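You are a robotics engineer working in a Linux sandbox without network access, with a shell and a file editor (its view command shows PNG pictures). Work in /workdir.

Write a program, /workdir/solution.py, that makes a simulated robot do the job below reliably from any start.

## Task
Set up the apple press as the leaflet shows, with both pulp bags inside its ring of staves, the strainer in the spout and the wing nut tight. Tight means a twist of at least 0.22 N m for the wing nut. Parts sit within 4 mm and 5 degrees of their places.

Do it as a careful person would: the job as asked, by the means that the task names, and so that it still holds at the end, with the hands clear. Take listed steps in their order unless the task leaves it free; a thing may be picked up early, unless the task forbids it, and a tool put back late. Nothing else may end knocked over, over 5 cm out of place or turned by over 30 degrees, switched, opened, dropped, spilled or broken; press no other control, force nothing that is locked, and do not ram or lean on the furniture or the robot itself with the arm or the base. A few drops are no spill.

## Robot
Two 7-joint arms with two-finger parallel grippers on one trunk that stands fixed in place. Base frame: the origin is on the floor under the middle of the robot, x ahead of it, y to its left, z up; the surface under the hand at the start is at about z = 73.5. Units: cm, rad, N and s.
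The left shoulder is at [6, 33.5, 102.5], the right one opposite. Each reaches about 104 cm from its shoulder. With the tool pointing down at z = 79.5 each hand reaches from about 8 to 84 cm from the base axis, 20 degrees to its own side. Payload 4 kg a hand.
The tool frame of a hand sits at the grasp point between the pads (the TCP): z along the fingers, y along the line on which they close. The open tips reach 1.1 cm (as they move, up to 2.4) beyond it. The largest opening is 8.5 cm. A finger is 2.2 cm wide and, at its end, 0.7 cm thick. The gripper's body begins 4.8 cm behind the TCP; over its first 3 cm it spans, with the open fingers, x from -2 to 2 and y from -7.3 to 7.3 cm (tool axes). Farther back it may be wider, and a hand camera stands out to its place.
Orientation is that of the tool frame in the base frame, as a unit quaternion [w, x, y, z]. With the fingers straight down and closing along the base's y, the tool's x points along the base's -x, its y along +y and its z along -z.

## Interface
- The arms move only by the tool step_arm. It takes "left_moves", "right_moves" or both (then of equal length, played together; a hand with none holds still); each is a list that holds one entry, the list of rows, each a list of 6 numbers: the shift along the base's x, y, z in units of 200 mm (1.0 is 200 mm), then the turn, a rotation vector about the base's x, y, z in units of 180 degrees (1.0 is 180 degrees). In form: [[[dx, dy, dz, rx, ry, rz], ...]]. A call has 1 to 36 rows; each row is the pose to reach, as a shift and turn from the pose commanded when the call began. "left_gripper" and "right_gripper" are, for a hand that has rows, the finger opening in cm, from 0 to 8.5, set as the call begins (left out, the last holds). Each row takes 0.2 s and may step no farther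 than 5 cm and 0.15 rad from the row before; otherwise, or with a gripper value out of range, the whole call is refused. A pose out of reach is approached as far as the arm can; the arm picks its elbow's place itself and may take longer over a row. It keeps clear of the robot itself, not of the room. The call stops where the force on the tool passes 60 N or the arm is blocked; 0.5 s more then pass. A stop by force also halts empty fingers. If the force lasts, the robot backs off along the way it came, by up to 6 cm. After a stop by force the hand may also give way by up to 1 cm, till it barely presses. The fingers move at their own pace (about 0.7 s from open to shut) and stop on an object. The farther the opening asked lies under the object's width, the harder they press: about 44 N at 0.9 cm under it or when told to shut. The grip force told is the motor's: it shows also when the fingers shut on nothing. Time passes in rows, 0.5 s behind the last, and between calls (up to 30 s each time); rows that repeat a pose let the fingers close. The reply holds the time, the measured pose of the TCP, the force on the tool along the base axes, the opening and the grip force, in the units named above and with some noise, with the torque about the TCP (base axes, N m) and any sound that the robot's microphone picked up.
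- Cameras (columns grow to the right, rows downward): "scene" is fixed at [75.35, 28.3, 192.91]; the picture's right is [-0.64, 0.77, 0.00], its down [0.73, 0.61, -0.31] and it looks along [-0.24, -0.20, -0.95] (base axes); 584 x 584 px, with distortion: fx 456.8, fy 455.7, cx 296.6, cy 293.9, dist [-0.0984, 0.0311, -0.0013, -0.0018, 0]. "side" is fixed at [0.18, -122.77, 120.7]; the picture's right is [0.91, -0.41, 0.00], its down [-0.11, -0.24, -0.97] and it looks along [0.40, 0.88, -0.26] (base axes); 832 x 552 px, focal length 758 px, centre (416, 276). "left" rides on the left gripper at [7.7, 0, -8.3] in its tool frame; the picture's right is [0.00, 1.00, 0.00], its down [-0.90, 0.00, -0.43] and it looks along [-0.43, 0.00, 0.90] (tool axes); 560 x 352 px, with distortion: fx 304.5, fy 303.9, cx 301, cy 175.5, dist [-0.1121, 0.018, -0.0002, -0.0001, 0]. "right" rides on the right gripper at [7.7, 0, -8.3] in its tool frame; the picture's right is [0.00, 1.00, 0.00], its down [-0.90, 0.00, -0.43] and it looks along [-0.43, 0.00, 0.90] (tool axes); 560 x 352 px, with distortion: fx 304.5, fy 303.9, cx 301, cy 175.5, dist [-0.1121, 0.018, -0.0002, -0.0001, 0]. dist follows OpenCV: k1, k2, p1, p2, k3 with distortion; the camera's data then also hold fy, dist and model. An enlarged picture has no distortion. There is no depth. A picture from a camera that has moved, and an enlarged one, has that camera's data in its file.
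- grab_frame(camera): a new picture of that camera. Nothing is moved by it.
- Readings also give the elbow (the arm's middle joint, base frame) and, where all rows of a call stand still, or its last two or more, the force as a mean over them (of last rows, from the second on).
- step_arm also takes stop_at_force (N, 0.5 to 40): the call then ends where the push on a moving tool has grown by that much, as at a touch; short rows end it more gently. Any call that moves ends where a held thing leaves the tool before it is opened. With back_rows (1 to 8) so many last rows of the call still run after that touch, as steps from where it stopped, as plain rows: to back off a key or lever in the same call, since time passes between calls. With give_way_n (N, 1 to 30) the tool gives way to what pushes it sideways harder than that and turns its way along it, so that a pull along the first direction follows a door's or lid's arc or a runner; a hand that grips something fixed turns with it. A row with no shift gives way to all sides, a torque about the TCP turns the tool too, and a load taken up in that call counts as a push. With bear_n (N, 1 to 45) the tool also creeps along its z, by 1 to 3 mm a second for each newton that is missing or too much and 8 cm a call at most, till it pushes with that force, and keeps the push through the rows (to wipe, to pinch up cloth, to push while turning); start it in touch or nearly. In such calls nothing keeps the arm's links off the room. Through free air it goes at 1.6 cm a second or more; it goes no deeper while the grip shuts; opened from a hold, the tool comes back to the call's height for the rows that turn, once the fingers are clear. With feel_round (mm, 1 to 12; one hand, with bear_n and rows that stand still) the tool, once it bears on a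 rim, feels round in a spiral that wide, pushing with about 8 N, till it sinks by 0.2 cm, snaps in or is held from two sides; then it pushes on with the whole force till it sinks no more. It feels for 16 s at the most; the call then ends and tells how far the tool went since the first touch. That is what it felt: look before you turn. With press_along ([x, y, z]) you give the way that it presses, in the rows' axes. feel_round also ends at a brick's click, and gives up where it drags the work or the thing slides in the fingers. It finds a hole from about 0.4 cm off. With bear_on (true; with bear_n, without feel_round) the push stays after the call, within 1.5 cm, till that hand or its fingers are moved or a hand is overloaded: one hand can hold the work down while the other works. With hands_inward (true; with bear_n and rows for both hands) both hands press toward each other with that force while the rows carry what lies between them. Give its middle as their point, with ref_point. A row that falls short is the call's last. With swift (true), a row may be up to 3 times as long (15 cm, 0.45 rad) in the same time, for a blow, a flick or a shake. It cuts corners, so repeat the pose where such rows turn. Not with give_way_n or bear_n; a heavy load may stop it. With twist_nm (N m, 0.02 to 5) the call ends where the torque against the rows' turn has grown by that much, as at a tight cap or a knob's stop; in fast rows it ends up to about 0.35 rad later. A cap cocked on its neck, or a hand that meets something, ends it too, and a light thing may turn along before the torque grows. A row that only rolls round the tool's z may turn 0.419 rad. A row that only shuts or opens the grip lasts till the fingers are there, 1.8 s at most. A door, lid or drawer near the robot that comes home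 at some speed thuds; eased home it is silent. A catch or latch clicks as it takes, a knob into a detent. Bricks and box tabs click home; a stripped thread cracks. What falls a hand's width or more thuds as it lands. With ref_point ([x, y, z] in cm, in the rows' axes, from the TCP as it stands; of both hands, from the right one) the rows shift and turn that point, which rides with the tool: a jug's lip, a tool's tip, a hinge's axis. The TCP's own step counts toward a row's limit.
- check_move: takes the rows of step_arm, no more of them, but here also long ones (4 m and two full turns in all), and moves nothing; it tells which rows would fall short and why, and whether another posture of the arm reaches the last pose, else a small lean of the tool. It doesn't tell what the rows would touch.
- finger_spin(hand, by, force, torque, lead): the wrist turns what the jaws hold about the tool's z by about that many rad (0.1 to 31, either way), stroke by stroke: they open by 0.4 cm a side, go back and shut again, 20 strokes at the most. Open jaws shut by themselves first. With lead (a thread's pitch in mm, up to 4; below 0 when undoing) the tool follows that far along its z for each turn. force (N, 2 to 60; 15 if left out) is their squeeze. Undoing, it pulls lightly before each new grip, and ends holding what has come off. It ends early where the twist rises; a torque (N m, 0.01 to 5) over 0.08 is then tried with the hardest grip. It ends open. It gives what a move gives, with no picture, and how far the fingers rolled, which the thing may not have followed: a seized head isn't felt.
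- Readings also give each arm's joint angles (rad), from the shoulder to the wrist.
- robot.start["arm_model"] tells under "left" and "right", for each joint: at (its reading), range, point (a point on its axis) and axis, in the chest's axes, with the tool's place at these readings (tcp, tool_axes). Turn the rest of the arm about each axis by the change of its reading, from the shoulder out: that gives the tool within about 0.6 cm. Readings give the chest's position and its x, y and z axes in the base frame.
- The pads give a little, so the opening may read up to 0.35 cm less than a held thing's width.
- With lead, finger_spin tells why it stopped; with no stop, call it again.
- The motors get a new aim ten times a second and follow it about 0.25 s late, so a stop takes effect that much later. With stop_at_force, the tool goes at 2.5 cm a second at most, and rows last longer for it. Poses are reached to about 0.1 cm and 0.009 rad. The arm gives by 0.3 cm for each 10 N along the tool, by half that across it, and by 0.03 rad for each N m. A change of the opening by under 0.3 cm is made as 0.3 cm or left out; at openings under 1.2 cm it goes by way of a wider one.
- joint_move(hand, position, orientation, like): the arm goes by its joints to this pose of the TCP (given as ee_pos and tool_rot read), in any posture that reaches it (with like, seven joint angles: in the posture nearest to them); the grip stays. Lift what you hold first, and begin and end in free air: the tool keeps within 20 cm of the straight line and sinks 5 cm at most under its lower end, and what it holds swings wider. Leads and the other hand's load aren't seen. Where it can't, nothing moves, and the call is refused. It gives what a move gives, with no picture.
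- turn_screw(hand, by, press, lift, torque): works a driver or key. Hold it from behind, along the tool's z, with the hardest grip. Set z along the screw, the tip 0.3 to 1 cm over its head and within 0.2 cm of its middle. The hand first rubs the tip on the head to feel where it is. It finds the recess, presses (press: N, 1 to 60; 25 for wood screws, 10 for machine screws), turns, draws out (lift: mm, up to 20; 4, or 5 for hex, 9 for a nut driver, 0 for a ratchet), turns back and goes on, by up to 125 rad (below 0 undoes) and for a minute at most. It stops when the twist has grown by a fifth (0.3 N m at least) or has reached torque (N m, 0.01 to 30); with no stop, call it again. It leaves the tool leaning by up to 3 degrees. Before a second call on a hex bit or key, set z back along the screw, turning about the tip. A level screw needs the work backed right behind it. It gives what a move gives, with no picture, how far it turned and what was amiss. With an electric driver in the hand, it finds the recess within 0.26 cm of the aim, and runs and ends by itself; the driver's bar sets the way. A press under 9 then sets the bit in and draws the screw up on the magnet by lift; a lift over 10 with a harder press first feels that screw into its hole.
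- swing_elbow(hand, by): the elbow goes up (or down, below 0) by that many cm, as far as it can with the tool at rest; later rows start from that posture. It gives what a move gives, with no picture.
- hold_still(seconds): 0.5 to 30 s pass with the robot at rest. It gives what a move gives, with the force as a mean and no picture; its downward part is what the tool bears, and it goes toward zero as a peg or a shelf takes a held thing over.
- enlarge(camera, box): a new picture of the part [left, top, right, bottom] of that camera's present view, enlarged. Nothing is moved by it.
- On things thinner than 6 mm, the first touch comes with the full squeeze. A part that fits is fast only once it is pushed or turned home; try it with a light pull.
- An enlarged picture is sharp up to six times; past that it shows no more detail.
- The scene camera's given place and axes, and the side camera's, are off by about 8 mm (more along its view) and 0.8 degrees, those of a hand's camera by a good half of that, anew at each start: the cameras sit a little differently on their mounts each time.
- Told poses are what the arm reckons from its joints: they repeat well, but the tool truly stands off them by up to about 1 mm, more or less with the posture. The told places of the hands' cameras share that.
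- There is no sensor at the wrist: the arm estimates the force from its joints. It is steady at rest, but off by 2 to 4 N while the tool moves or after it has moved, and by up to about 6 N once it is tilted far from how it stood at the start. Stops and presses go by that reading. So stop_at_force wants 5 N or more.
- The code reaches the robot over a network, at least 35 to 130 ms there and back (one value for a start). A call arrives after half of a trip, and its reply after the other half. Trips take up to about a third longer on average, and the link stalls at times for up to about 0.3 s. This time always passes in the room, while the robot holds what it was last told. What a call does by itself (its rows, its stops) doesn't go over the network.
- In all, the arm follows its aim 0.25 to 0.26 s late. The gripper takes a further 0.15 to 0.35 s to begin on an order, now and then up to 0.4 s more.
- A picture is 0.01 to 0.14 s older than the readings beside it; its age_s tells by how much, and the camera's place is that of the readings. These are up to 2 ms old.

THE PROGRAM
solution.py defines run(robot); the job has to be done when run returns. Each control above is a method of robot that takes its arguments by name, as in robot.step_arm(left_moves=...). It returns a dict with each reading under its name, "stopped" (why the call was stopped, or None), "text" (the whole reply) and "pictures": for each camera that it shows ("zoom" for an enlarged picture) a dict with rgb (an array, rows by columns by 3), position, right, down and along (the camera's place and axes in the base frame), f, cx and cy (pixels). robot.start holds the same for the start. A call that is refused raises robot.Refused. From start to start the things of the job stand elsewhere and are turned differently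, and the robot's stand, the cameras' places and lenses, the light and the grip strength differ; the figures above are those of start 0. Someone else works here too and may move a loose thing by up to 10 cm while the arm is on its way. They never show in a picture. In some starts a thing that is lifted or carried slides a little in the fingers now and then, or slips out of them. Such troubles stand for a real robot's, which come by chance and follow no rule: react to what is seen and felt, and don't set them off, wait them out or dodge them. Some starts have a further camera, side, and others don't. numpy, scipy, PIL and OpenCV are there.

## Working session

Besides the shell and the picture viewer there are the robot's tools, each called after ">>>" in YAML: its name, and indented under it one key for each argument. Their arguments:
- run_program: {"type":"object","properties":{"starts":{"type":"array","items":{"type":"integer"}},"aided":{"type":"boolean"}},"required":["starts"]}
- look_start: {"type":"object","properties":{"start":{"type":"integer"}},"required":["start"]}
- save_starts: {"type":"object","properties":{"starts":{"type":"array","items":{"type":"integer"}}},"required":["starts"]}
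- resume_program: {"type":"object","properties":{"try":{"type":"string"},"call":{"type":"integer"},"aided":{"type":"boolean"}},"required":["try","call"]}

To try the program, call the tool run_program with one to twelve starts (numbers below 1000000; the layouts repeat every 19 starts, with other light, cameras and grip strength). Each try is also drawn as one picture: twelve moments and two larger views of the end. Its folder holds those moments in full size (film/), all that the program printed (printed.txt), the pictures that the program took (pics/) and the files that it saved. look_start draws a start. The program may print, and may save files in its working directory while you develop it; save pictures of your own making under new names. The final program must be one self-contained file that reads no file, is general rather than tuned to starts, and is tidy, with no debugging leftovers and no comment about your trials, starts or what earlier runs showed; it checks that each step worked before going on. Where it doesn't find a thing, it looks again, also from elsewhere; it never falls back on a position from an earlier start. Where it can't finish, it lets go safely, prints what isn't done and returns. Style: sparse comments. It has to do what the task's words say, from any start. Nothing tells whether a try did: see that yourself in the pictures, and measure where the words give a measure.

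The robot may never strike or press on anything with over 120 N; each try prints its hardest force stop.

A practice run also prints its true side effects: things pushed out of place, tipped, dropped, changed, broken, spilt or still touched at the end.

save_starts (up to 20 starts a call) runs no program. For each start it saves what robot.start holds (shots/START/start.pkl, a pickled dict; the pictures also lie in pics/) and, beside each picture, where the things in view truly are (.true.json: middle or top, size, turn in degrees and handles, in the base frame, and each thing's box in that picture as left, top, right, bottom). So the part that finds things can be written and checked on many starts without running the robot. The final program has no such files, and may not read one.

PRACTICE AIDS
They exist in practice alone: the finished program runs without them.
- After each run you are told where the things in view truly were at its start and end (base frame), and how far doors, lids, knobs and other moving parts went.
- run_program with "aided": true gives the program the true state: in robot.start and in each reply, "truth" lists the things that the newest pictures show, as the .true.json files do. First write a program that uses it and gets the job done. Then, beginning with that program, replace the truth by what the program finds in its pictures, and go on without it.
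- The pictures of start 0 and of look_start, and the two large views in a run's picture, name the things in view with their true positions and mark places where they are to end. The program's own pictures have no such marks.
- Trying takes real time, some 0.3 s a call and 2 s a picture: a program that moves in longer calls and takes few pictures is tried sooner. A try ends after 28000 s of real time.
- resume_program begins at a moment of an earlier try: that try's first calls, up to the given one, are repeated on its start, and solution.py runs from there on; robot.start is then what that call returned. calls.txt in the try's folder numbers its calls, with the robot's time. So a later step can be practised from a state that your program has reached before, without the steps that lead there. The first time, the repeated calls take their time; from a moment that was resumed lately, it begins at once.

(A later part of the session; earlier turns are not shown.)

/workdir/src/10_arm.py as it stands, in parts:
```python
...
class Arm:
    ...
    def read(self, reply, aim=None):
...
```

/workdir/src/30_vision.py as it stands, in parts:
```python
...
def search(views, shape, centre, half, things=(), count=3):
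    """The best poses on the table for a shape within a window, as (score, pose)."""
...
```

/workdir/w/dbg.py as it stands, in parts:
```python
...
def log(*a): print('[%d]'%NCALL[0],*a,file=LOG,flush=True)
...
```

```bash
cd /workdir; cat w/dbg.py w/e10.py w/lib.py w/drops.py w/h1.py w/show.py w/multi.py w/blob.py w/p2.py; cat w/h1.txt w/h2.txt
```

```text
import pickle, time as _time
np.set_printoptions(precision=2,suppress=True,linewidth=170)
LOG=open('log.txt','w'); PICS=[]; NCALL=[0]
def log(*a): print('[%d]'%NCALL[0],*a,file=LOG,flush=True)
def fmt(T):
    return '(%.2f %.2f %.2f y%.1f t%.1f)'%(*pos(T),np.degrees(yaw_of(T)),np.degrees(np.arccos(min(1,abs(T[2,2])))))
class Tap:
    def __init__(s,r): s.r=r; s.start=r.start; s.Refused=r.Refused
    def __getattr__(s,n):
        def call(**k):
            NCALL[0]+=1
            try: out=getattr(s.r,n)(**k)
            except Exception as e:
                log(n,'REFUSED',e); raise
            if n not in('enlarge','grab_frame'):
                side=k.get('hand') or ('left' if 'left_moves' in k else 'right')
                extra=[l for l in out['text'].split('\n') if l and not l.startswith(('left_','right_','chest','time_s','left joints','right joints'))]
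                o={a:(round(b,2) if isinstance(b,float) else b) for a,b in k.items() if a not in('hand','position','orientation','like') and 'moves' not in a}
                log(' ',n[:4],side[0],len(k[side+'_moves'][0]) if side+'_moves' in k else '',o or '','t%.0f'%out['time_s'],np.array(out[side+'_ee_pos']),'g',out[side+'_finger_gap'],'F',np.round(out[side+'_force'],1),'M',np.array(out[side+'_torque']),out['stopped'] or '',extra or '')
            return out
        return call
_vinit=View.__init__
def _init(self,picture,tcp,gap,error,margin):
    _vinit(self,picture,tcp,gap,error,margin); self.id=len(PICS); p=dict(picture); p['rgb']=cv2.imencode('.jpg',np.ascontiguousarray(p['rgb']),[1,97])[1]; p.update(tp=np.array(tcp),gap=gap,err=error.copy(),margin=margin,call=NCALL[0]); PICS.append(p)
View.__init__=_init
FITS=[]
_fit=fit
def nameof(sh): return [n for n,v in globals().items() if v is sh][0]
def fit(views,shape,T,things=(),*a,**k):
    T1=_fit(views,shape,T,things,*a,**k); sup=views[0].support(shape,T1,things)
    d=difference(T,T1); log('fit',shape.name,'pics',[v.id for v in views],fmt(T1),'moved',d[0],np.degrees(d[1]),'sup %.2f'%sup)
    FITS.append(dict(pics=[v.id for v in views],shape=nameof(shape),T0=T,T=T1,share=sup,things=[(nameof(t.shape),t.T) for t in things],uv=[v.project(v.edges(shape,T1,things)[:,:3]) for v in views]))
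    return T1
_search=search
def search(views,shape,*a,**k):
    r=_search(views,shape,*a,**k); log('search',shape.name,[v.id for v in views][:2],[('%.2f'%s,fmt(T)) for s,T in r]); return r
EXTRA={}
def dump(): pickle.dump(dict(pics=PICS,fits=FITS,extra=EXTRA),open('out.pkl','wb'))
SIDE={}
def side(robot,name,P,half=8,cam='side'):
    try: c=SIDE.get(cam) or robot.start['pictures'].get(cam) or robot.grab_frame(camera=cam)['pictures'][cam]; SIDE[cam]=c
    except Exception: return
    d=np.array(P)-c['position']; z=d@c['along']; u=c['cx']+c['f']*(d@c['right'])/z; v=c['cy']+c['f']*(d@c['down'])/z; h=half*c['f']/z
    H,W=c['rgb'].shape[:2]; w=h*W/H
    u=np.clip(u,w,W-w); v=np.clip(v,h,H-h)
    p=robot.enlarge(camera=cam,box=[float(u-w),float(v-h),float(u+w),float(v+h)])['pictures']['zoom']; cv2.imwrite('side_'+name+'.png',p['rgb'][:,:,::-1])
def state(j):
    names={v:n for n,v in globals().items() if isinstance(v,Shape)}
    idx=lambda h: None if h is None else h.side if isinstance(h,Arm) else j.things.index(h)
    return dict(things=[(names[t.shape],t.local,idx(t.holder)) for t in j.things],err={a.side:a.cam_error for a in j.arms},parked=[a.side for a in j.parked],
        model=j.robot.start['arm_model'],lens={a.side:{k:a.lens[k] for k in('f','cx','cy')} for a in j.arms})
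def mark(j,name):
    EXTRA.setdefault('marks',{})[name]=(NCALL[0],state(j)); log('MARK',name)
def restore(robot,blob):
    import base64
    n,st=pickle.loads(base64.b64decode(blob)); NCALL[0]=n
    tap=Tap(robot); tap.start=dict(robot.start); tap.start['arm_model']=st['model']
    tap.start['pictures']={s:dict(l,rgb=np.zeros((352,560,3))) for s,l in st['lens'].items()}
    if 'left_ee_pos' not in tap.start: tap.start.update({k:v for k,v in robot.hold_still(seconds=.5).items() if k!='pictures'}); NCALL[0]+=1
    j=Job(tap); arms={a.side:a for a in j.arms}
    j.things=[Thing(globals()[nm],loc) for nm,loc,h in st['things']]
    for t,(nm,loc,h) in zip(j.things,st['things']):
        t.holder=None if h is None else arms[h] if isinstance(h,str) else j.things[h]
        if isinstance(h,str): arms[h].held=t
    for s,a in arms.items(): a.cam_error=st['err'][s]; a.calibrated=True
    j.parked={arms[s] for s in st['parked']}; j.pan=j.things[0]
    return j

def note(self,arm,thing,short,aside):
    log('PLACED',thing.shape.name,'short %.2f'%short,'aside',aside)
Job.note=note
_judge=Job.judge_hold
def judge(self,arm,view,slid,stayed,least):
    t=arm.held; L=t.local.copy(); o=self.others(t); sup=[view.support(t.shape,T,o) for T in (t.T,stayed,slid)]
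    def rel(T): d=difference(L,inv(arm.T)@T); return '(x%.2f z%.2f p%.1f)'%(d[0][0],d[0][2],np.degrees(d[1][1]))
    _judge(self,arm,view,slid,stayed,least)
    log('HOLD',t.shape.name,'pic',view.id,np.array(sup),rel(stayed),rel(slid),'ADOPTED' if not np.allclose(L,t.local) else '')
Job.judge_hold=judge
_take=Job.take
def take(self,p):
    log('PLAN',p.thing.shape.name,p.arm.side,'%.1f'%p.cost,fmt(p.start@p.grasp.tool),fmt(p.goal@p.grasp.tool)); _take(self,p)
Job.take=take
import traceback
TRUTH=[None]
_ga=Tap.__getattr__
def ga(s,n):
    f=_ga(s,n)
    def call(**k):
        out=f(**k)
        if out.get('truth'): TRUTH[0]=out['truth']
        return out
    return call
Tap.__getattr__=ga
def run(robot):
    j=Job(Tap(robot)); t0=_time.process_time(); drops=EXTRA['drops']=[]
    rng=np.random.default_rng(int(abs(robot.start['left_ee_pos'][0]*1000+robot.start['right_ee_pos'][1]*100)))
    try:
        j.take_stock(); mark(j,'stock')
        steps={s.shape:s for s in STEPS}
        # (shape, drop?)
        seq=[(STRAINER,1),(BAG,1),(BAG,rng.random()<.5),(STAVE,1),(STAVE,0),(STAVE,1),(STAVE,0),(STAVE,0),(STAVE,1),(STAVE,1),(WASHER,1),(BLOCK,1),(NUT,1),(HOOP,1),(PLATE,1)]
        used={}
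        for shape,drop in seq:
            step=steps[shape]; seats=sorted(step.seats,key=lambda seat:-j.strain(pos(j.pan.T@seat))); seat=seats[used.get(shape,0)%len(seats)]
            t=None; natural=False
            try:
                p=j.plan(shape,seat); t=p.thing; a=p.arm; start=t.T.copy(); home=t.holder,t.local.copy()
                j.take(p)
                if not drop:
                    j.set_down(p,step.depth,step.push,j.pan); used[shape]=used.get(shape,0)+1; continue
                up,down,q=j.route(a,raised(p.goal,shaft(shape,p.goal,j.others(t)))@inv(t.local))
                if rng.random()<.5 and len(up)>1:
                    path=between(up,2.,.1); f=rng.random(); kind='up'
                else:
                    if len(up)>1: a.move(*up[1:])
                    path=between(list(a.arc(a.T,a.q,down[0],q)),3.,.12); f=rng.random()**1.5; kind='swing'
                k=int(f*(len(path)-1))
                for i in range(0,k,30): a.play(path[i:min(i+30,k)])
                a.held=None; a.play(path[k:k+3],grip=min(8.5,a.gap+1.)); a.held=t; a.let_go()
            except Astray as e:
                log('NATURAL',e); natural=True; kind='natural'
                if 'slipped' not in str(e):
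                    try: j.recover(e)
                    except Trouble: j.things.remove(t)
                    continue
            except Trouble as e:
                log('TROUBLE',e)
                if any(a.held for a in j.arms): raise
                continue
            last=t.T.copy(); j.things.remove(t); P=np.r_[t.middle[:2],TABLE+3]
            vs=j.look_round(P)
            drops.append(dict(shape=nameof(shape),kind=kind,last=last,start=start,pics=[v.id for v in vs],things=[(nameof(o.shape),o.T) for o in j.things],truth=TRUTH[0],call=NCALL[0]))
            log('DROP',shape.name,kind,fmt(start),fmt(last),[v.id for v in vs]); mark(j,'drop%d'%len(drops))
        print('done')
    except Exception as e:
        log('FAILED',traceback.format_exc()); print('FAILED',repr(e)[:150])
    finally: log('cpu',_time.process_time()-t0); dump()
import glob,pickle,time
for _f in sorted(glob.glob('/workdir/src/*.py')): exec(compile(open(_f).read(),_f,'exec'))
np.set_printoptions(precision=3,suppress=True,linewidth=170)
def mkview(p,err=np.eye(4),gap=8.5,margin=.6): return View(p if p['rgb'].ndim==3 else dict(p,rgb=cv2.imdecode(p['rgb'],1)),p['tp'],p.get('gap',gap),p.get('err',err),margin)
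def draw(v,items,k=1,im=None):
    if im is None:
        im=v.rgb[:,:,::-1].copy(); im[v.blocked>0]=im[v.blocked>0]*.6+np.array([80,0,0])
        im=cv2.resize(im,None,fx=k,fy=k,interpolation=cv2.INTER_CUBIC)
    for sh,T in items:
        P=v.edges(sh,T)[:,:3] if (sh.solids or len(sh.creases)) else apply(T,sh.cloud)
        for p in (v.project(P)+.5)*k-.5: cv2.circle(im,(int(p[0]*16),int(p[1]*16)),14,(0,255,0),-1,cv2.LINE_AA,4)
    return im
def sheet(ims,n,out='/workdir/w/a.png'):
    h=max(i.shape[0] for i in ims); w=max(i.shape[1] for i in ims)
    T=np.zeros((h*((len(ims)+n-1)//n),w*n,3),np.uint8)
    for k,i in enumerate(ims): T[k//n*h:k//n*h+i.shape[0],k%n*w:k%n*w+i.shape[1]]=i
    cv2.imwrite(out,T)
def fmt(T): return '(%.2f %.2f %.2f %.1f)'%(*pos(T),np.degrees(yaw_of(T)))
import os
if os.path.exists('/workdir/w/a.png'): os.remove('/workdir/w/a.png')
def load(d):
    o=pickle.load(open('/workdir/runs/%s/out.pkl'%d,'rb')); o['V']=lambda i:mkview(o['pics'][i],margin=o['pics'][i]['margin'])
    for f in o['fits']: f['th']=[Thing(globals()[n],T) for n,T in f['things']]; f['sh']=globals()[f['shape']]
    return o
from lib import *
import sys
def alldrops(pat='019_*'):
    out=[]
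    for d in sorted(glob.glob('/workdir/runs/'+pat)):
        o=load(d.split('/')[-1])
        for k,dr in enumerate(o['extra'].get('drops',[])):
            dr.update(run=d[-2:],k=k,V=o['V'],sh=globals()[dr['shape']],th=[Thing(globals()[n],T) for n,T in dr['things']]); out.append(dr)
    return out
def crop(v,P,im=None,h=120):
    im=v.rgb[:,:,::-1] if im is None else im
    u=v.project(np.array(P)); im=cv2.copyMakeBorder(im,h*2,h*2,h*2,h*2,0); x,y=np.clip(u,-h,[560+h,352+h]).astype(int)+2*h
    return im[y-h:y+h,x-h:x+h].copy()
if __name__=='__main__':
    ims=[]
    for dr in sorted(alldrops(),key=lambda d:d["shape"]):
        if dr['shape'] in sys.argv[1:]:
            v=dr['V'](dr['pics'][0]); im=crop(v,np.r_[apply(dr['last'],dr['sh'].middle)[:2],76.5])
            cv2.putText(im,'%s.%d %s h%.0f'%(dr['run'],dr['k'],dr['kind'][:3],dr['last'][2,3]-dr['start'][2,3]),(3,14),0,.5,(0,255,255),1); ims.append(im)
    sheet([cv2.resize(i,(192,192),interpolation=cv2.INTER_AREA) for i in ims],10)
from drops import *
ims=[]
names=sys.argv[2:]
for dr in sorted(alldrops(),key=lambda d:d["shape"]):
    tag='%s.%d'%(dr['run'],dr['k'])
    if dr['shape'] in names or tag in names:
        vs=[dr['V'](i) for i in dr['pics']]; sh=dr['sh']; t0=time.time(); th=dr['th']
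        out=[]
        for h in th:
            for pl in PLACES.get(h.shape,()):
                T=h.T@pl.local
                if pl.shape is sh and not any(t.shape is sh and norm(pos(t.T)-pos(T))<1 for t in th) and evidence(vs,sh,T,th)>.1:
                    T=fit(vs,sh,T,th); out.append((evidence(vs,sh,T,th)+.08,T,'site'))
        if not(out and max(o[0] for o in out)>.75):
          for T in hunt(vs,sh,apply(dr['last'],sh.middle),22,th):
            if sh is HOOP: T=hoop_pose(vs,T,th)
            T=fit_freely(vs,sh,T,th); out.append((evidence(vs,sh,T,th),T,'hunt'))
        out.sort(key=lambda o:-o[0]); s,T,kind=out[0]; m=apply(T,sh.middle)
        tr=[norm(np.array(t['centre'])-m) for t in dr['truth'] if sh.name in t['name']]
        other=[o[0] for o in out if norm(apply(o[1],sh.middle)-m)>2]
        print(tag,dr['shape'],'%.0fs'%(time.time()-t0),kind,'%.2f'%s,m.round(1),'tilt %.0f'%np.degrees(tilt_of(T)),'err %.2f'%min(tr) if tr else '','next %.2f'%other[0] if other else '',flush=True)
        if kind=='site' and s>.6: continue
        v=vs[0]; im=crop(v,m if s>.35 else np.r_[apply(dr['last'],sh.middle)[:2],76.5],draw(v,[(sh,T)]),80)
        cv2.putText(im,'%s %.2f'%(tag,s),(3,14),0,.5,(0,255,255),1); ims.append(im)
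sheet(ims,10,'/workdir/w/%s.png'%sys.argv[1])
import pickle,sys,cv2,numpy as np
from lib import *
d=sys.argv[1]; o=pickle.load(open('/workdir/runs/%s/out.pkl'%d,'rb')); ims=[]
for a in sys.argv[2:]:
    if not a.isdigit():
        for f in sorted(glob.glob('/workdir/runs/%s/%s*.png'%(d,a))): im=cv2.resize(cv2.imread(f),(560,350)); cv2.putText(im,f.split('/')[-1],(3,14),0,.5,(0,255,255),1); ims.append(im)
        continue
    i=int(a); p=o['pics'][i]; v=mkview(p,margin=p['margin']); im=v.rgb[:,:,::-1].copy()
    for k,f in enumerate([f for f in o['fits'] if i in f['pics']][-3:]):
        for u in f['uv'][f['pics'].index(i)]: cv2.circle(im,(int(u[0]*16),int(u[1]*16)),12,[(0,255,0),(255,255,0),(255,0,255)][k],-1,cv2.LINE_AA,4)
    cv2.putText(im,'%d c%d'%(i,p['call']),(3,14),0,.5,(0,255,255),1); ims.append(im)
sheet(ims,3 if len(ims)!=4 else 2)
import sys
from lib import *
ims=[]
for a in sys.argv[1:]:
    d,idx=a.split(':'); o=pickle.load(open(glob.glob('/workdir/runs/%s*/out.pkl'%d)[0] if '_' in d else d,'rb'))
    for i in map(int,idx.split(',')):
        p=o['pics'][i]; v=mkview(p,margin=p['margin']); im=v.rgb[:,:,::-1].copy()
        for k,f in enumerate([f for f in o['fits'] if i in f['pics']][-3:]):
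            for u in f['uv'][f['pics'].index(i)]: cv2.circle(im,(int(u[0]*16),int(u[1]*16)),12,[(0,255,0),(255,255,0),(255,0,255)][k],-1,cv2.LINE_AA,4)
        cv2.putText(im,'%s %d c%d'%(d,i,p['call']),(3,14),0,.5,(0,255,255),1); ims.append(im)
sheet(ims,3 if len(ims)!=4 else 2)
import pickle,sys,base64
d,name=sys.argv[1:3]
o=pickle.load(open('/workdir/runs/%s/out.pkl'%d,'rb')); m=o['extra']['marks']
n,st=m[name]
if len(sys.argv)>3: st['things'][0]=m[sys.argv[3]][1]['things'][0]
print('BLOB=%r'%base64.b64encode(pickle.dumps((n,st))).decode()); print('call',n,file=sys.stderr)
from lib import *
import sys
# offline planner check on run 009 state
o=pickle.load(open('/workdir/runs/009_start0/out.pkl','rb')); n,st=o['extra']['marks']['stock']
class R: start=pickle.load(open('/workdir/shots/0/start.pkl','rb'))
j=Job(R)
for nm,loc,h in st['things']:
    if h is None:
        if nm=='LYING_NUT': j.add(NUT,loc@NUT.postures[0].local)
        else: j.add(globals()[nm],loc)
j.pan=j.things[0]
for step in STEPS:
    for seat in sorted(step.seats,key=lambda seat:-j.strain(pos(j.pan.T@seat))):
        t=time.time(); p=j.plan(step.shape,seat); t1=time.time()
        a=p.arm; a.gap=p.grasp.width; p.thing.put(p.start,None); a.T=a.aim=raised(p.start@p.grasp.tool,5); a.q=a.solve(a.T)[0]; a.held=p.thing; p.thing.holder=a; p.thing.local=inv(p.grasp.tool)
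        up,down,q=j.route(a,raised(p.goal,shaft(step.shape,p.goal,j.others(p.thing)))@p.grasp.tool)
        a.let_go(j.pan).put(p.goal,j.pan)
        print(step.shape.name,a.side,'%.1f'%p.cost,np.degrees([tilt_of(p.start@p.grasp.tool),tilt_of(p.goal@p.grasp.tool)]).round(),'level %.0f'%up[-1][2,3],'%.1fs %.1fs'%(t1-t,time.time()-t1))
print(j.best_key()[1:])
38.1 BAG 0s site 0.76 [55.5 -0.6 81.5] tilt 0 err 24.43 next 0.61
38.2 BAG 14s hunt 0.05 [20.5 59.6 78.1] tilt 69 err 17.52 next 0.05
39.1 BAG 8s hunt 0.95 [77.5 40.7 75.5] tilt 90 err 0.20 next 0.76
40.0 BAG 8s hunt 0.38 [47.1 51.8 75.9] tilt 83 err 0.99 
40.1 BAG 10s hunt 0.02 [14.9 48.6 78.3] tilt 81 err 21.18 next 0.01
41.1 BAG 9s hunt 0.97 [51.7 40.5 76.3] tilt 77 err 0.86 next 0.27
41.2 BAG 13s hunt 0.97 [72.  49.  75.5] tilt 90 err 0.05 next 0.96
43.1 BAG 14s hunt 0.97 [50.4 67.1 75.5] tilt 90 err 0.13 
44.1 BAG 12s site 0.73 [53.1  5.9 81.5] tilt 0 err 39.25 next 0.67
44.2 BAG 10s hunt 0.97 [47.6 29.3 75.5] tilt 86 err 0.01 next 0.26
45.1 BAG 15s hunt 0.97 [67.  10.5 82.5] tilt 63 err 0.15 next 0.63
46.1 BAG 8s hunt 0.95 [41.4 39.2 76.5] tilt 0 err 0.03 
48.1 BAG 15s hunt 0.63 [53.1 42.9 76.1] tilt 57 err 0.50 next 0.53
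49.1 BAG 18s hunt 0.93 [55.7 25.1 75.7] tilt 84 err 0.60 next 0.70
38.3 STAVE 0s site 0.84 [57.4 27.6 79.6] tilt 0 err 0.09 next 0.41
38.4 STAVE 1s site 0.89 [52.2 27.1 79.6] tilt 0 err 0.06 next 0.78
38.5 STAVE 1s site 0.77 [ 45.9 -19.1  79.6] tilt 0 err 0.08 next 0.40
38.6 STAVE 1s site 0.86 [57.5 27.6 79.6] tilt 0 err 0.16 next 0.85
39.2 STAVE 1s site 0.87 [59.9 35.2 79.6] tilt 0 err 0.03 next 0.42
39.3 STAVE 13s hunt 0.91 [71.3  9.2 74.4] tilt 86 err 0.27 next 0.46
39.4 STAVE 1s site 0.80 [54.6 36.2 79.6] tilt 0 err 0.11 next 0.67
39.5 STAVE 1s site 0.84 [54.6 36.1 79.6] tilt 0 err 0.10 next 0.76
40.2 STAVE 12s hunt 0.90 [53.5  1.3 81.1] tilt 83 err 0.11 next 0.46
40.3 STAVE 10s hunt 0.95 [53.5  1.3 81. ] tilt 84 err 0.08 next 0.77
40.4 STAVE 1s site 0.82 [60.2 25.9 79.6] tilt 0 err 0.01 next 0.40
40.5 STAVE 11s hunt 0.77 [54.2  3.1 82.4] tilt 76 err 0.13 next 0.76
41.3 STAVE 0s site 0.87 [65.6 29.9 79.6] tilt 0 err 0.14 next 0.31
41.4 STAVE 1s site 0.78 [60.4 28.8 79.6] tilt 0 err 0.16 next 0.73
41.5 STAVE 11s hunt 0.90 [54.6  1.8 81.1] tilt 86 err 0.09 next 0.73
41.6 STAVE 11s hunt 0.93 [54.6  1.8 81.2] tilt 86 err 0.14 next 0.91
43.2 STAVE 0s site 0.88 [57.1 -4.1 79.6] tilt 0 err 0.12 next 0.36
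43.3 STAVE 1s site 0.78 [49.5 34.2 79.6] tilt 0 err 0.08 next 0.34
43.4 STAVE 0s site 0.86 [51.2 -8.8 79.6] tilt 0 err 0.05 next 0.78
43.5 STAVE 1s site 0.81 [57.  -4.2 79.6] tilt 0 err 0.23 next 0.67
44.3 STAVE 13s hunt 0.58 [66.2 22.1 80.6] tilt 31 err 0.47 next 0.35
45.2 STAVE 11s hunt 0.89 [ 72.6 -14.9  76.6] tilt 90 err 0.11 next 0.34
45.3 STAVE 1s site 0.79 [ 69.7 -15.4  79.6] tilt 0 err 0.18 next 0.29
45.4 STAVE 0s site 0.80 [77.7 29.8 79.6] tilt 0 err 0.13 next 0.32
45.5 STAVE 0s site 0.88 [75.8 25.2 79.6] tilt 0 err 0.15 next 0.77
46.2 STAVE 10s hunt 0.72 [58.6 -8.3 79. ] tilt 0 err 0.10 next 0.37
46.3 STAVE 1s site 0.82 [54.4 19.5 79.6] tilt 0 err 0.13 next 0.34
46.4 STAVE 19s hunt 0.91 [60.9 19.4 74.2] tilt 89 err 0.14 next 0.67
46.5 STAVE 0s site 0.80 [ 46.7 -17.6  79.6] tilt 0 err 0.11 next 0.29
47.0 STAVE 0s site 0.84 [ 59.8 -24.7  79.6] tilt 0 err 0.06 
47.1 STAVE 0s site 0.77 [ 59.7 -24.9  79.6] tilt 0 err 0.20 next 0.32
47.2 STAVE 0s site 0.81 [71.2 21.4 79.6] tilt 0 err 0.10 next 0.34
47.3 STAVE 10s hunt 0.75 [74.9  5.8 74.6] tilt 90 err 0.18 next 0.66
48.2 STAVE 11s hunt 0.93 [59.3 23.5 74.8] tilt 90 err 0.73 next 0.63
48.3 STAVE 12s hunt 0.92 [48.6 21.9 74.3] tilt 89 err 0.23 next 0.82
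48.4 STAVE 11s hunt 0.92 [39.7 43.3 74.2] tilt 88 err 0.18 next 0.85
48.5 STAVE 9s hunt 0.90 [68.  -9.5 74.7] tilt 89 err 0.62 next 0.37
49.2 STAVE 7s hunt 0.66 [85.  28.1 76.4] tilt 70 err 0.28 next 0.25
49.3 STAVE 0s site 0.78 [ 72.8 -10.4  79.6] tilt 0 err 0.06 next 0.36
49.4 STAVE 10s hunt 0.76 [85.  28.2 76.4] tilt 70 err 0.22 next 0.39
49.5 STAVE 10s hunt 0.90 [63.4 22.6 74.2] tilt 89 err 0.28 next 0.73
38.8 BLOCK 14s hunt 0.93 [ 38.1 -38.1  75.3] tilt 0  next 0.09
39.7 BLOCK 10s hunt 0.31 [55.2  2.2 83.6] tilt 81  next 0.25
40.7 BLOCK 7s hunt 0.90 [ 37.3 -31.9  75.3] tilt 0  next 0.38
41.8 BLOCK 9s hunt 0.95 [ 52.1 -30.4  75.3] tilt 0  next 0.11
44.5 BLOCK 10s hunt 0.83 [ 52.7 -18.9  77.7] tilt 1  next 0.14
45.7 BLOCK 13s hunt 0.92 [ 62.6 -31.2  76.2] tilt 30  next 0.26
46.7 BLOCK 14s hunt 0.81 [34.9  9.4 75.3] tilt 0  next 0.19
47.5 BLOCK 11s hunt 0.87 [ 56.9 -27.3  77.6] tilt 2  next 0.20
48.7 BLOCK 11s hunt 0.11 [39.8 31.6 76.1] tilt 68  next 0.09
49.7 BLOCK 13s hunt 0.33 [ 38.  -21.8  78.1] tilt 80  next 0.24
38.10 HOOP 10s hunt 0.91 [ 51.7 -38.1  74.5] tilt 0  next 0.21
40.9 HOOP 16s hunt 0.79 [ 53.2 -13.9  75.9] tilt 11  next 0.34
41.10 HOOP 17s hunt 0.36 [75.  -5.9 83. ] tilt 111  next 0.22
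43.8 HOOP 12s hunt 0.89 [ 51.2 -18.6  74.5] tilt 0  next 0.41
44.7 HOOP 11s hunt 0.94 [ 54.2 -42.9  74.5] tilt 0  next 0.21
45.9 HOOP 13s hunt 0.90 [ 62.1 -15.4  75.8] tilt 11  next 0.55
46.9 HOOP 9s hunt 0.84 [ 45.8 -45.4  74.5] tilt 0  next 0.16
47.7 HOOP 12s hunt 0.83 [ 53.8 -16.6  76. ] tilt 12  next 0.49
48.9 HOOP 9s hunt 0.90 [ 46.4 -35.6  74.5] tilt 0  next 0.19
38.9 NUT 8s hunt 0.83 [33.8  6.9 75. ] tilt 86  next 0.19
40.8 NUT 12s hunt 0.29 [ 53.8 -12.9  75.3] tilt 71  next 0.29
41.9 NUT 10s hunt 0.35 [ 27.  -16.5  75.4] tilt 121  next 0.33
43.7 NUT 12s hunt 0.72 [23.8  9.6 74.9] tilt 88  next 0.55
44.6 NUT 20s hunt 0.80 [37.1 -7.4 74.8] tilt 84  next 0.30
45.8 NUT 10s hunt 0.17 [ 36.6 -28.2  75. ] tilt 107  next 0.16
46.8 NUT 10s hunt 0.79 [ 39.7 -30.8  74.9] tilt 84  next 0.27
47.6 NUT 12s hunt 0.40 [55.4 -6.2 82.5] tilt 92  next 0.25
48.8 NUT 9s hunt 0.94 [44.6 -2.2 75.2] tilt 0  next 0.25
38.11 PLATE 10s hunt 0.97 [65.  17.5 75.2] tilt 180  next 0.50
39.8 PLATE 8s hunt 0.98 [55.4 43.1 76.3] tilt 15  next 0.32
40.10 PLATE 7s hunt 0.97 [66.7 25.2 75.1] tilt 176  next 0.59
41.11 PLATE 10s hunt 0.98 [47.  49.9 75.2] tilt 0  next 0.40
43.9 PLATE 7s hunt 0.99 [40.4 51.5 75.2] tilt 0  next 0.70
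44.8 PLATE 6s hunt 0.99 [48.1 50.  75.2] tilt 0  next 0.11
45.10 PLATE 7s site 0.50 [68.8  2.7 86.2] tilt 0  next 0.37
46.10 PLATE 7s hunt 0.98 [73.3 24.  75.2] tilt 180  next 0.60
47.8 PLATE 6s hunt 0.99 [67.5 35.9 75.2] tilt 0  next 0.20
48.10 PLATE 6s hunt 0.15 [75.3 72.9 77.5] tilt 127  next 0.13
49.8 PLATE 7s hunt 0.96 [66.1 22.7 76.8] tilt 16  next 0.48
38.0 STRAINER 7s hunt 0.91 [45.3 14.3 73.6] tilt 98 err 0.06 next 0.52
39.0 STRAINER 7s hunt 0.39 [53.6 10.6 82.2] tilt 88 err 101.62 next 0.30
41.0 STRAINER 6s hunt 0.23 [51.6 18.8 80.3] tilt 63 err 19.75 next 0.19
43.0 STRAINER 6s site 0.37 [28.9 30.8 75.8] tilt 0 err 0.14 next 0.25
44.0 STRAINER 6s hunt 0.70 [35.7 23.6 75.9] tilt 104 err 5.65 next 0.46
45.0 STRAINER 6s hunt 0.87 [54.2 19.1 73.7] tilt 90 err 0.19 next 0.29
46.0 STRAINER 6s hunt 0.24 [35.2 18.5 77. ] tilt 72 err 15.85 next 0.12
48.0 STRAINER 7s hunt 0.38 [51.5 19.7 80.5] tilt 69 err 17.75 next 0.37
49.0 STRAINER 7s site 0.47 [46.4 28.5 75.8] tilt 0 err 3.57 next 0.30
38.7 WASHER 7s hunt 0.99 [46.9 17.5 73.7] tilt 0  next 0.72
39.6 WASHER 0s site 1.07 [38.1 29.  76.1] tilt 0  
40.6 WASHER 7s hunt 0.99 [45.1 20.1 73.7] tilt 0  next 0.51
41.7 WASHER 8s hunt 0.99 [50.8 27.9 73.7] tilt 0  next 0.63
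43.6 WASHER 0s site 1.07 [28.  25.6 76.1] tilt 0  
44.4 WASHER 7s hunt 0.99 [43.8 16.3 73.7] tilt 0  next 0.71
45.6 WASHER 7s site 0.67 [49.5 16.5 76.1] tilt 0  next 0.24
46.6 WASHER 7s hunt 0.99 [29.6  8.4 73.7] tilt 0  next 0.56
47.4 WASHER 8s hunt 0.99 [60.5  2.5 78.7] tilt 1  next 0.56
48.6 WASHER 8s hunt 0.99 [43.7 27.4 73.7] tilt 0  next 0.60
49.6 WASHER 7s hunt 0.37 [63.7 24.2 75.6] tilt 68  next 0.36
```

View /workdir/start0/pics/000_scene.png

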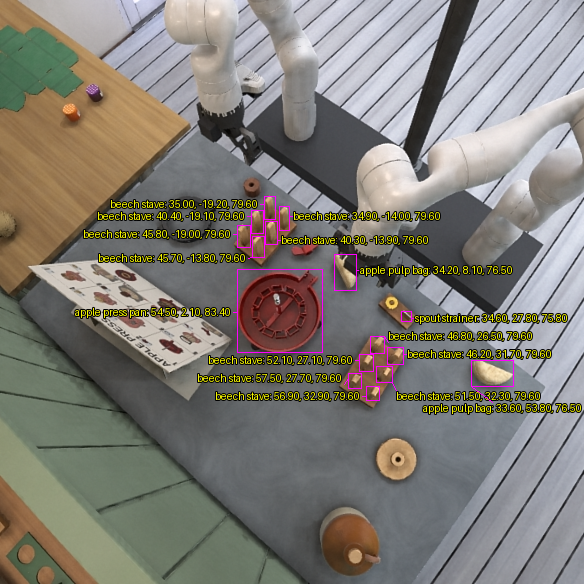

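View /workdir/w/a1.png

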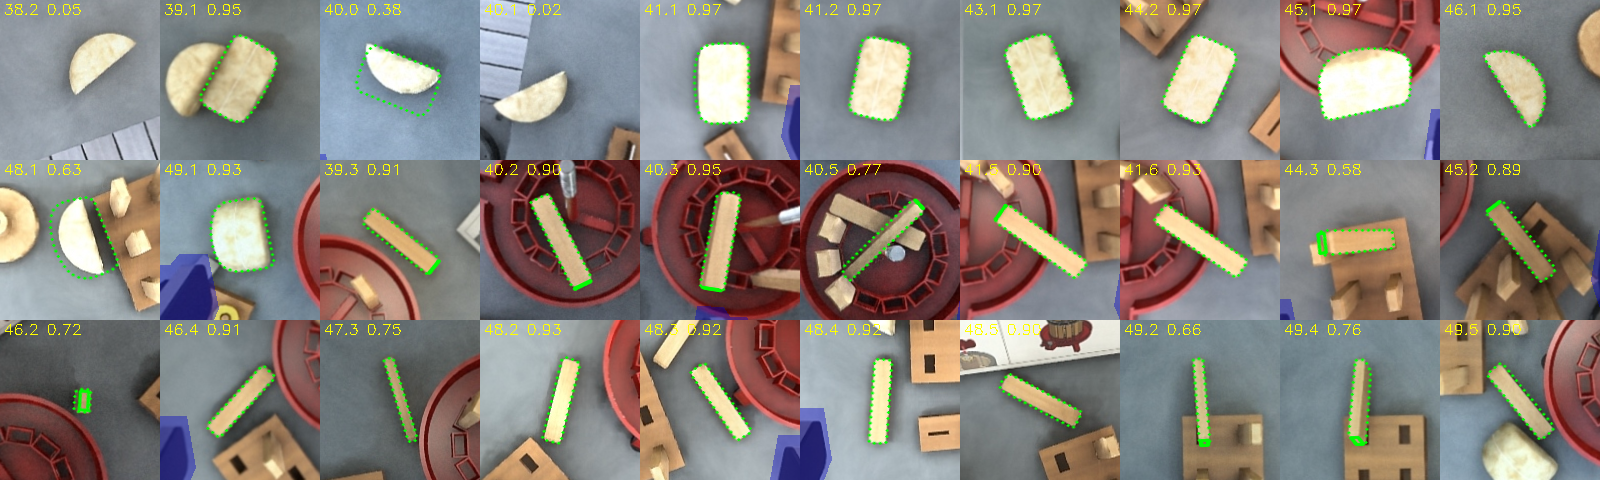

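View /workdir/w/a2.png

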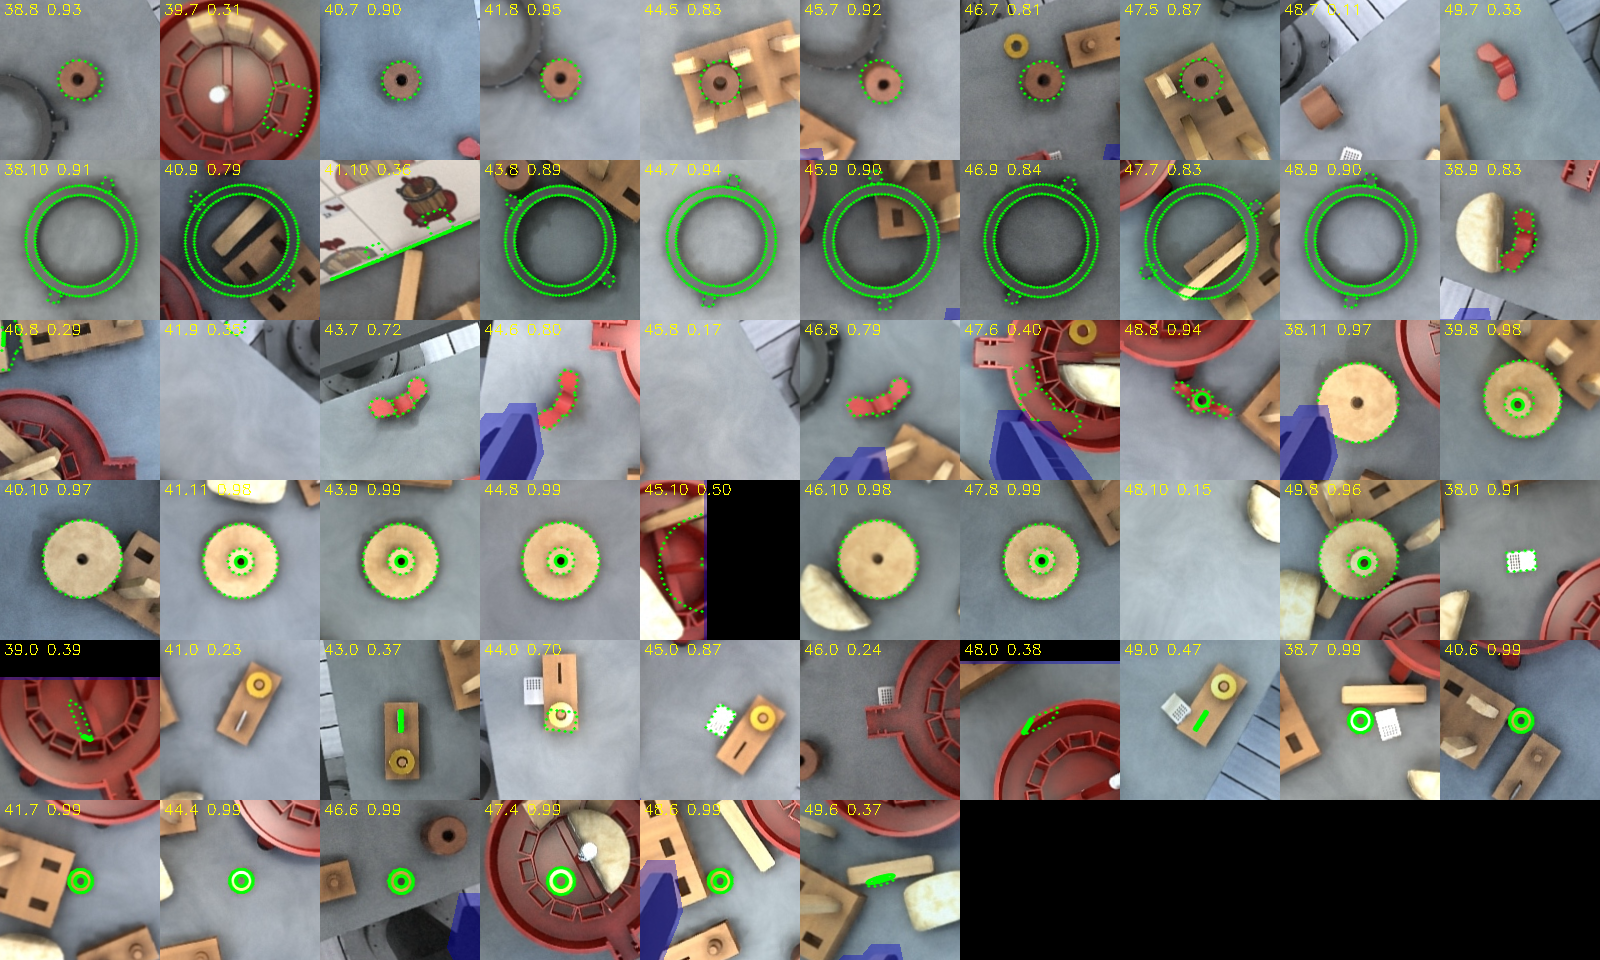

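```bash
cd /workdir; cat > w/k8.py <<'E'
import re,glob,collections,numpy as np
np.set_printoptions(precision=2,suppress=True,linewidth=170)
D=collections.defaultdict(list); P=collections.defaultdict(list)
for f in sorted(glob.glob('/workdir/runs/018_*/log.txt')):
    L=open(f).read().split('\n')
    for i,l in enumerate(L):
        m=re.search(r'PLACED (.*) short (\S+)',l)
        if not m: continue
        for k in L[i-8:i][::-1]:
            if 'fit pan' in k: P[m[1]].append(float(k.split('sup ')[1])); break
        if float(m[2])>.6: continue
        for k in L[i+1:i+6]:
            n=re.search(r'fit %s .* moved \[(.*?)\] \[(.*?)\] sup (\S+)'%m[1],k)
            if n:
                a=np.array(n[1].split(),float); b=np.array(n[2].split(),float)
                D[m[1]].append((np.hypot(*a[:2]),abs(b[2]),float(n[3]),float(m[2]))); break
for k,v in D.items():
    v=np.array(v); print(k,len(v),'lat',np.percentile(v[:,0],[50,90,100]),'yaw',np.percentile(v[:,1],[50,90,100]),'sup',np.percentile(v[:,2],[0,10,50]),'short',np.percentile(v[:,3],[0,50,100]),'pan',np.percentile(P[k],[0,10,50]))
E
python w/k8.py; cat w/e9.py; ls runs/018_start19 runs/018_start19/pics | head -20; df -h /workdir | tail -1; du -sh runs
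```

```text
strainer 10 lat [0.07 0.22 0.42] yaw [0.8  2.52 6.45] sup [0.29 0.37 0.48] short [-0.26 -0.01  0.14] pan [0.   0.73 0.89]
pulp bag 20 lat [0.13 0.18 0.24] yaw [0.58 3.61 6.09] sup [0.53 0.86 0.95] short [-0.04  0.01  0.24] pan [0.66 0.72 0.81]
stave 106 lat [0.08 0.19 0.27] yaw [0.59 1.05 1.47] sup [0.6  0.71 0.9 ] short [-0.28  0.    0.34] pan [0.52 0.72 0.85]
hoop 9 lat [0.11 0.17 0.21] yaw [0.67 1.01 1.06] sup [0.7  0.76 0.79] short [0.01 0.03 0.12] pan [0.87 0.87 0.88]
plate 9 lat [0.08 0.09 0.13] yaw [0. 0. 0.] sup [0.77 0.78 0.84] short [-0.04 -0.02  0.28] pan [0.76 0.77 0.8 ]
block 9 lat [0.04 0.07 0.07] yaw [0. 0. 0.] sup [0.7  0.79 0.85] short [-0.04  0.    0.02] pan [0.   0.01 0.24]
washer 8 lat [0.11 0.21 0.21] yaw [0. 0. 0.] sup [0.56 0.57 0.88] short [-0.2  -0.14 -0.05] pan [0. 0. 0.]
wing nut 6 lat [0.08 0.13 0.17] yaw [0.51 0.65 0.67] sup [0.94 0.95 0.96] short [0.03 0.08 0.13] pan [0. 0. 0.]
import traceback
class Skip(Exception): pass
_recover=Job.recover
def recover(self,tr):
    t=tr.thing; log('ASTRAY',tr,fmt(t.T)); print('[%d]'%NCALL[0],tr); mark(self,'astray%d'%NCALL[0])
    if 'slipped' in str(tr) or 'stay' in str(tr):
        self.things.remove(t); P=np.r_[t.middle[:2],TABLE+3]
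        arm=self.overlook(P,42); arm.view(); vs=list(self.viewpoints(arm,P,38,(25,35)))
        for c,T in vs[:1]+vs[-1:]: self.travel(arm,T); arm.view()
        log('DROP PICS',len(PICS)-3)
        if t.shape is STAVE or t.shape is STRAINER or 'stay' in str(tr): raise Skip
        self.things.append(t)
    _recover(self,tr)
Job.recover=recover
def run(robot):
    j=Job(Tap(robot)); t0=_time.process_time()
    try:
        j.take_stock(); mark(j,'stock')
        for step in STEPS:
            for seat in sorted(step.seats,key=lambda seat:-j.strain(pos(j.pan.T@seat))):
                try: j.fill(step,seat)
                except Skip: pass
                mark(j,'%s%d'%(step.shape.name[:4],NCALL[0]))
        j.tighten(); log('TIGHT'); print('done')
        for a in j.arms: j.park(a)
        side(j.robot,'end',pos(j.pan.T)+11*UP,12)
    except Exception as e:
        log('FAILED',traceback.format_exc()); print('FAILED',repr(e)[:150])
    finally: log('cpu',_time.process_time()-t0); dump()
/dev/vda        252G  2.9G   79G   4% /
1.4G	runsls: cannot access 'runs/018_start19': No such file or directory
ls: cannot access 'runs/018_start19/pics': No such file or directory
```

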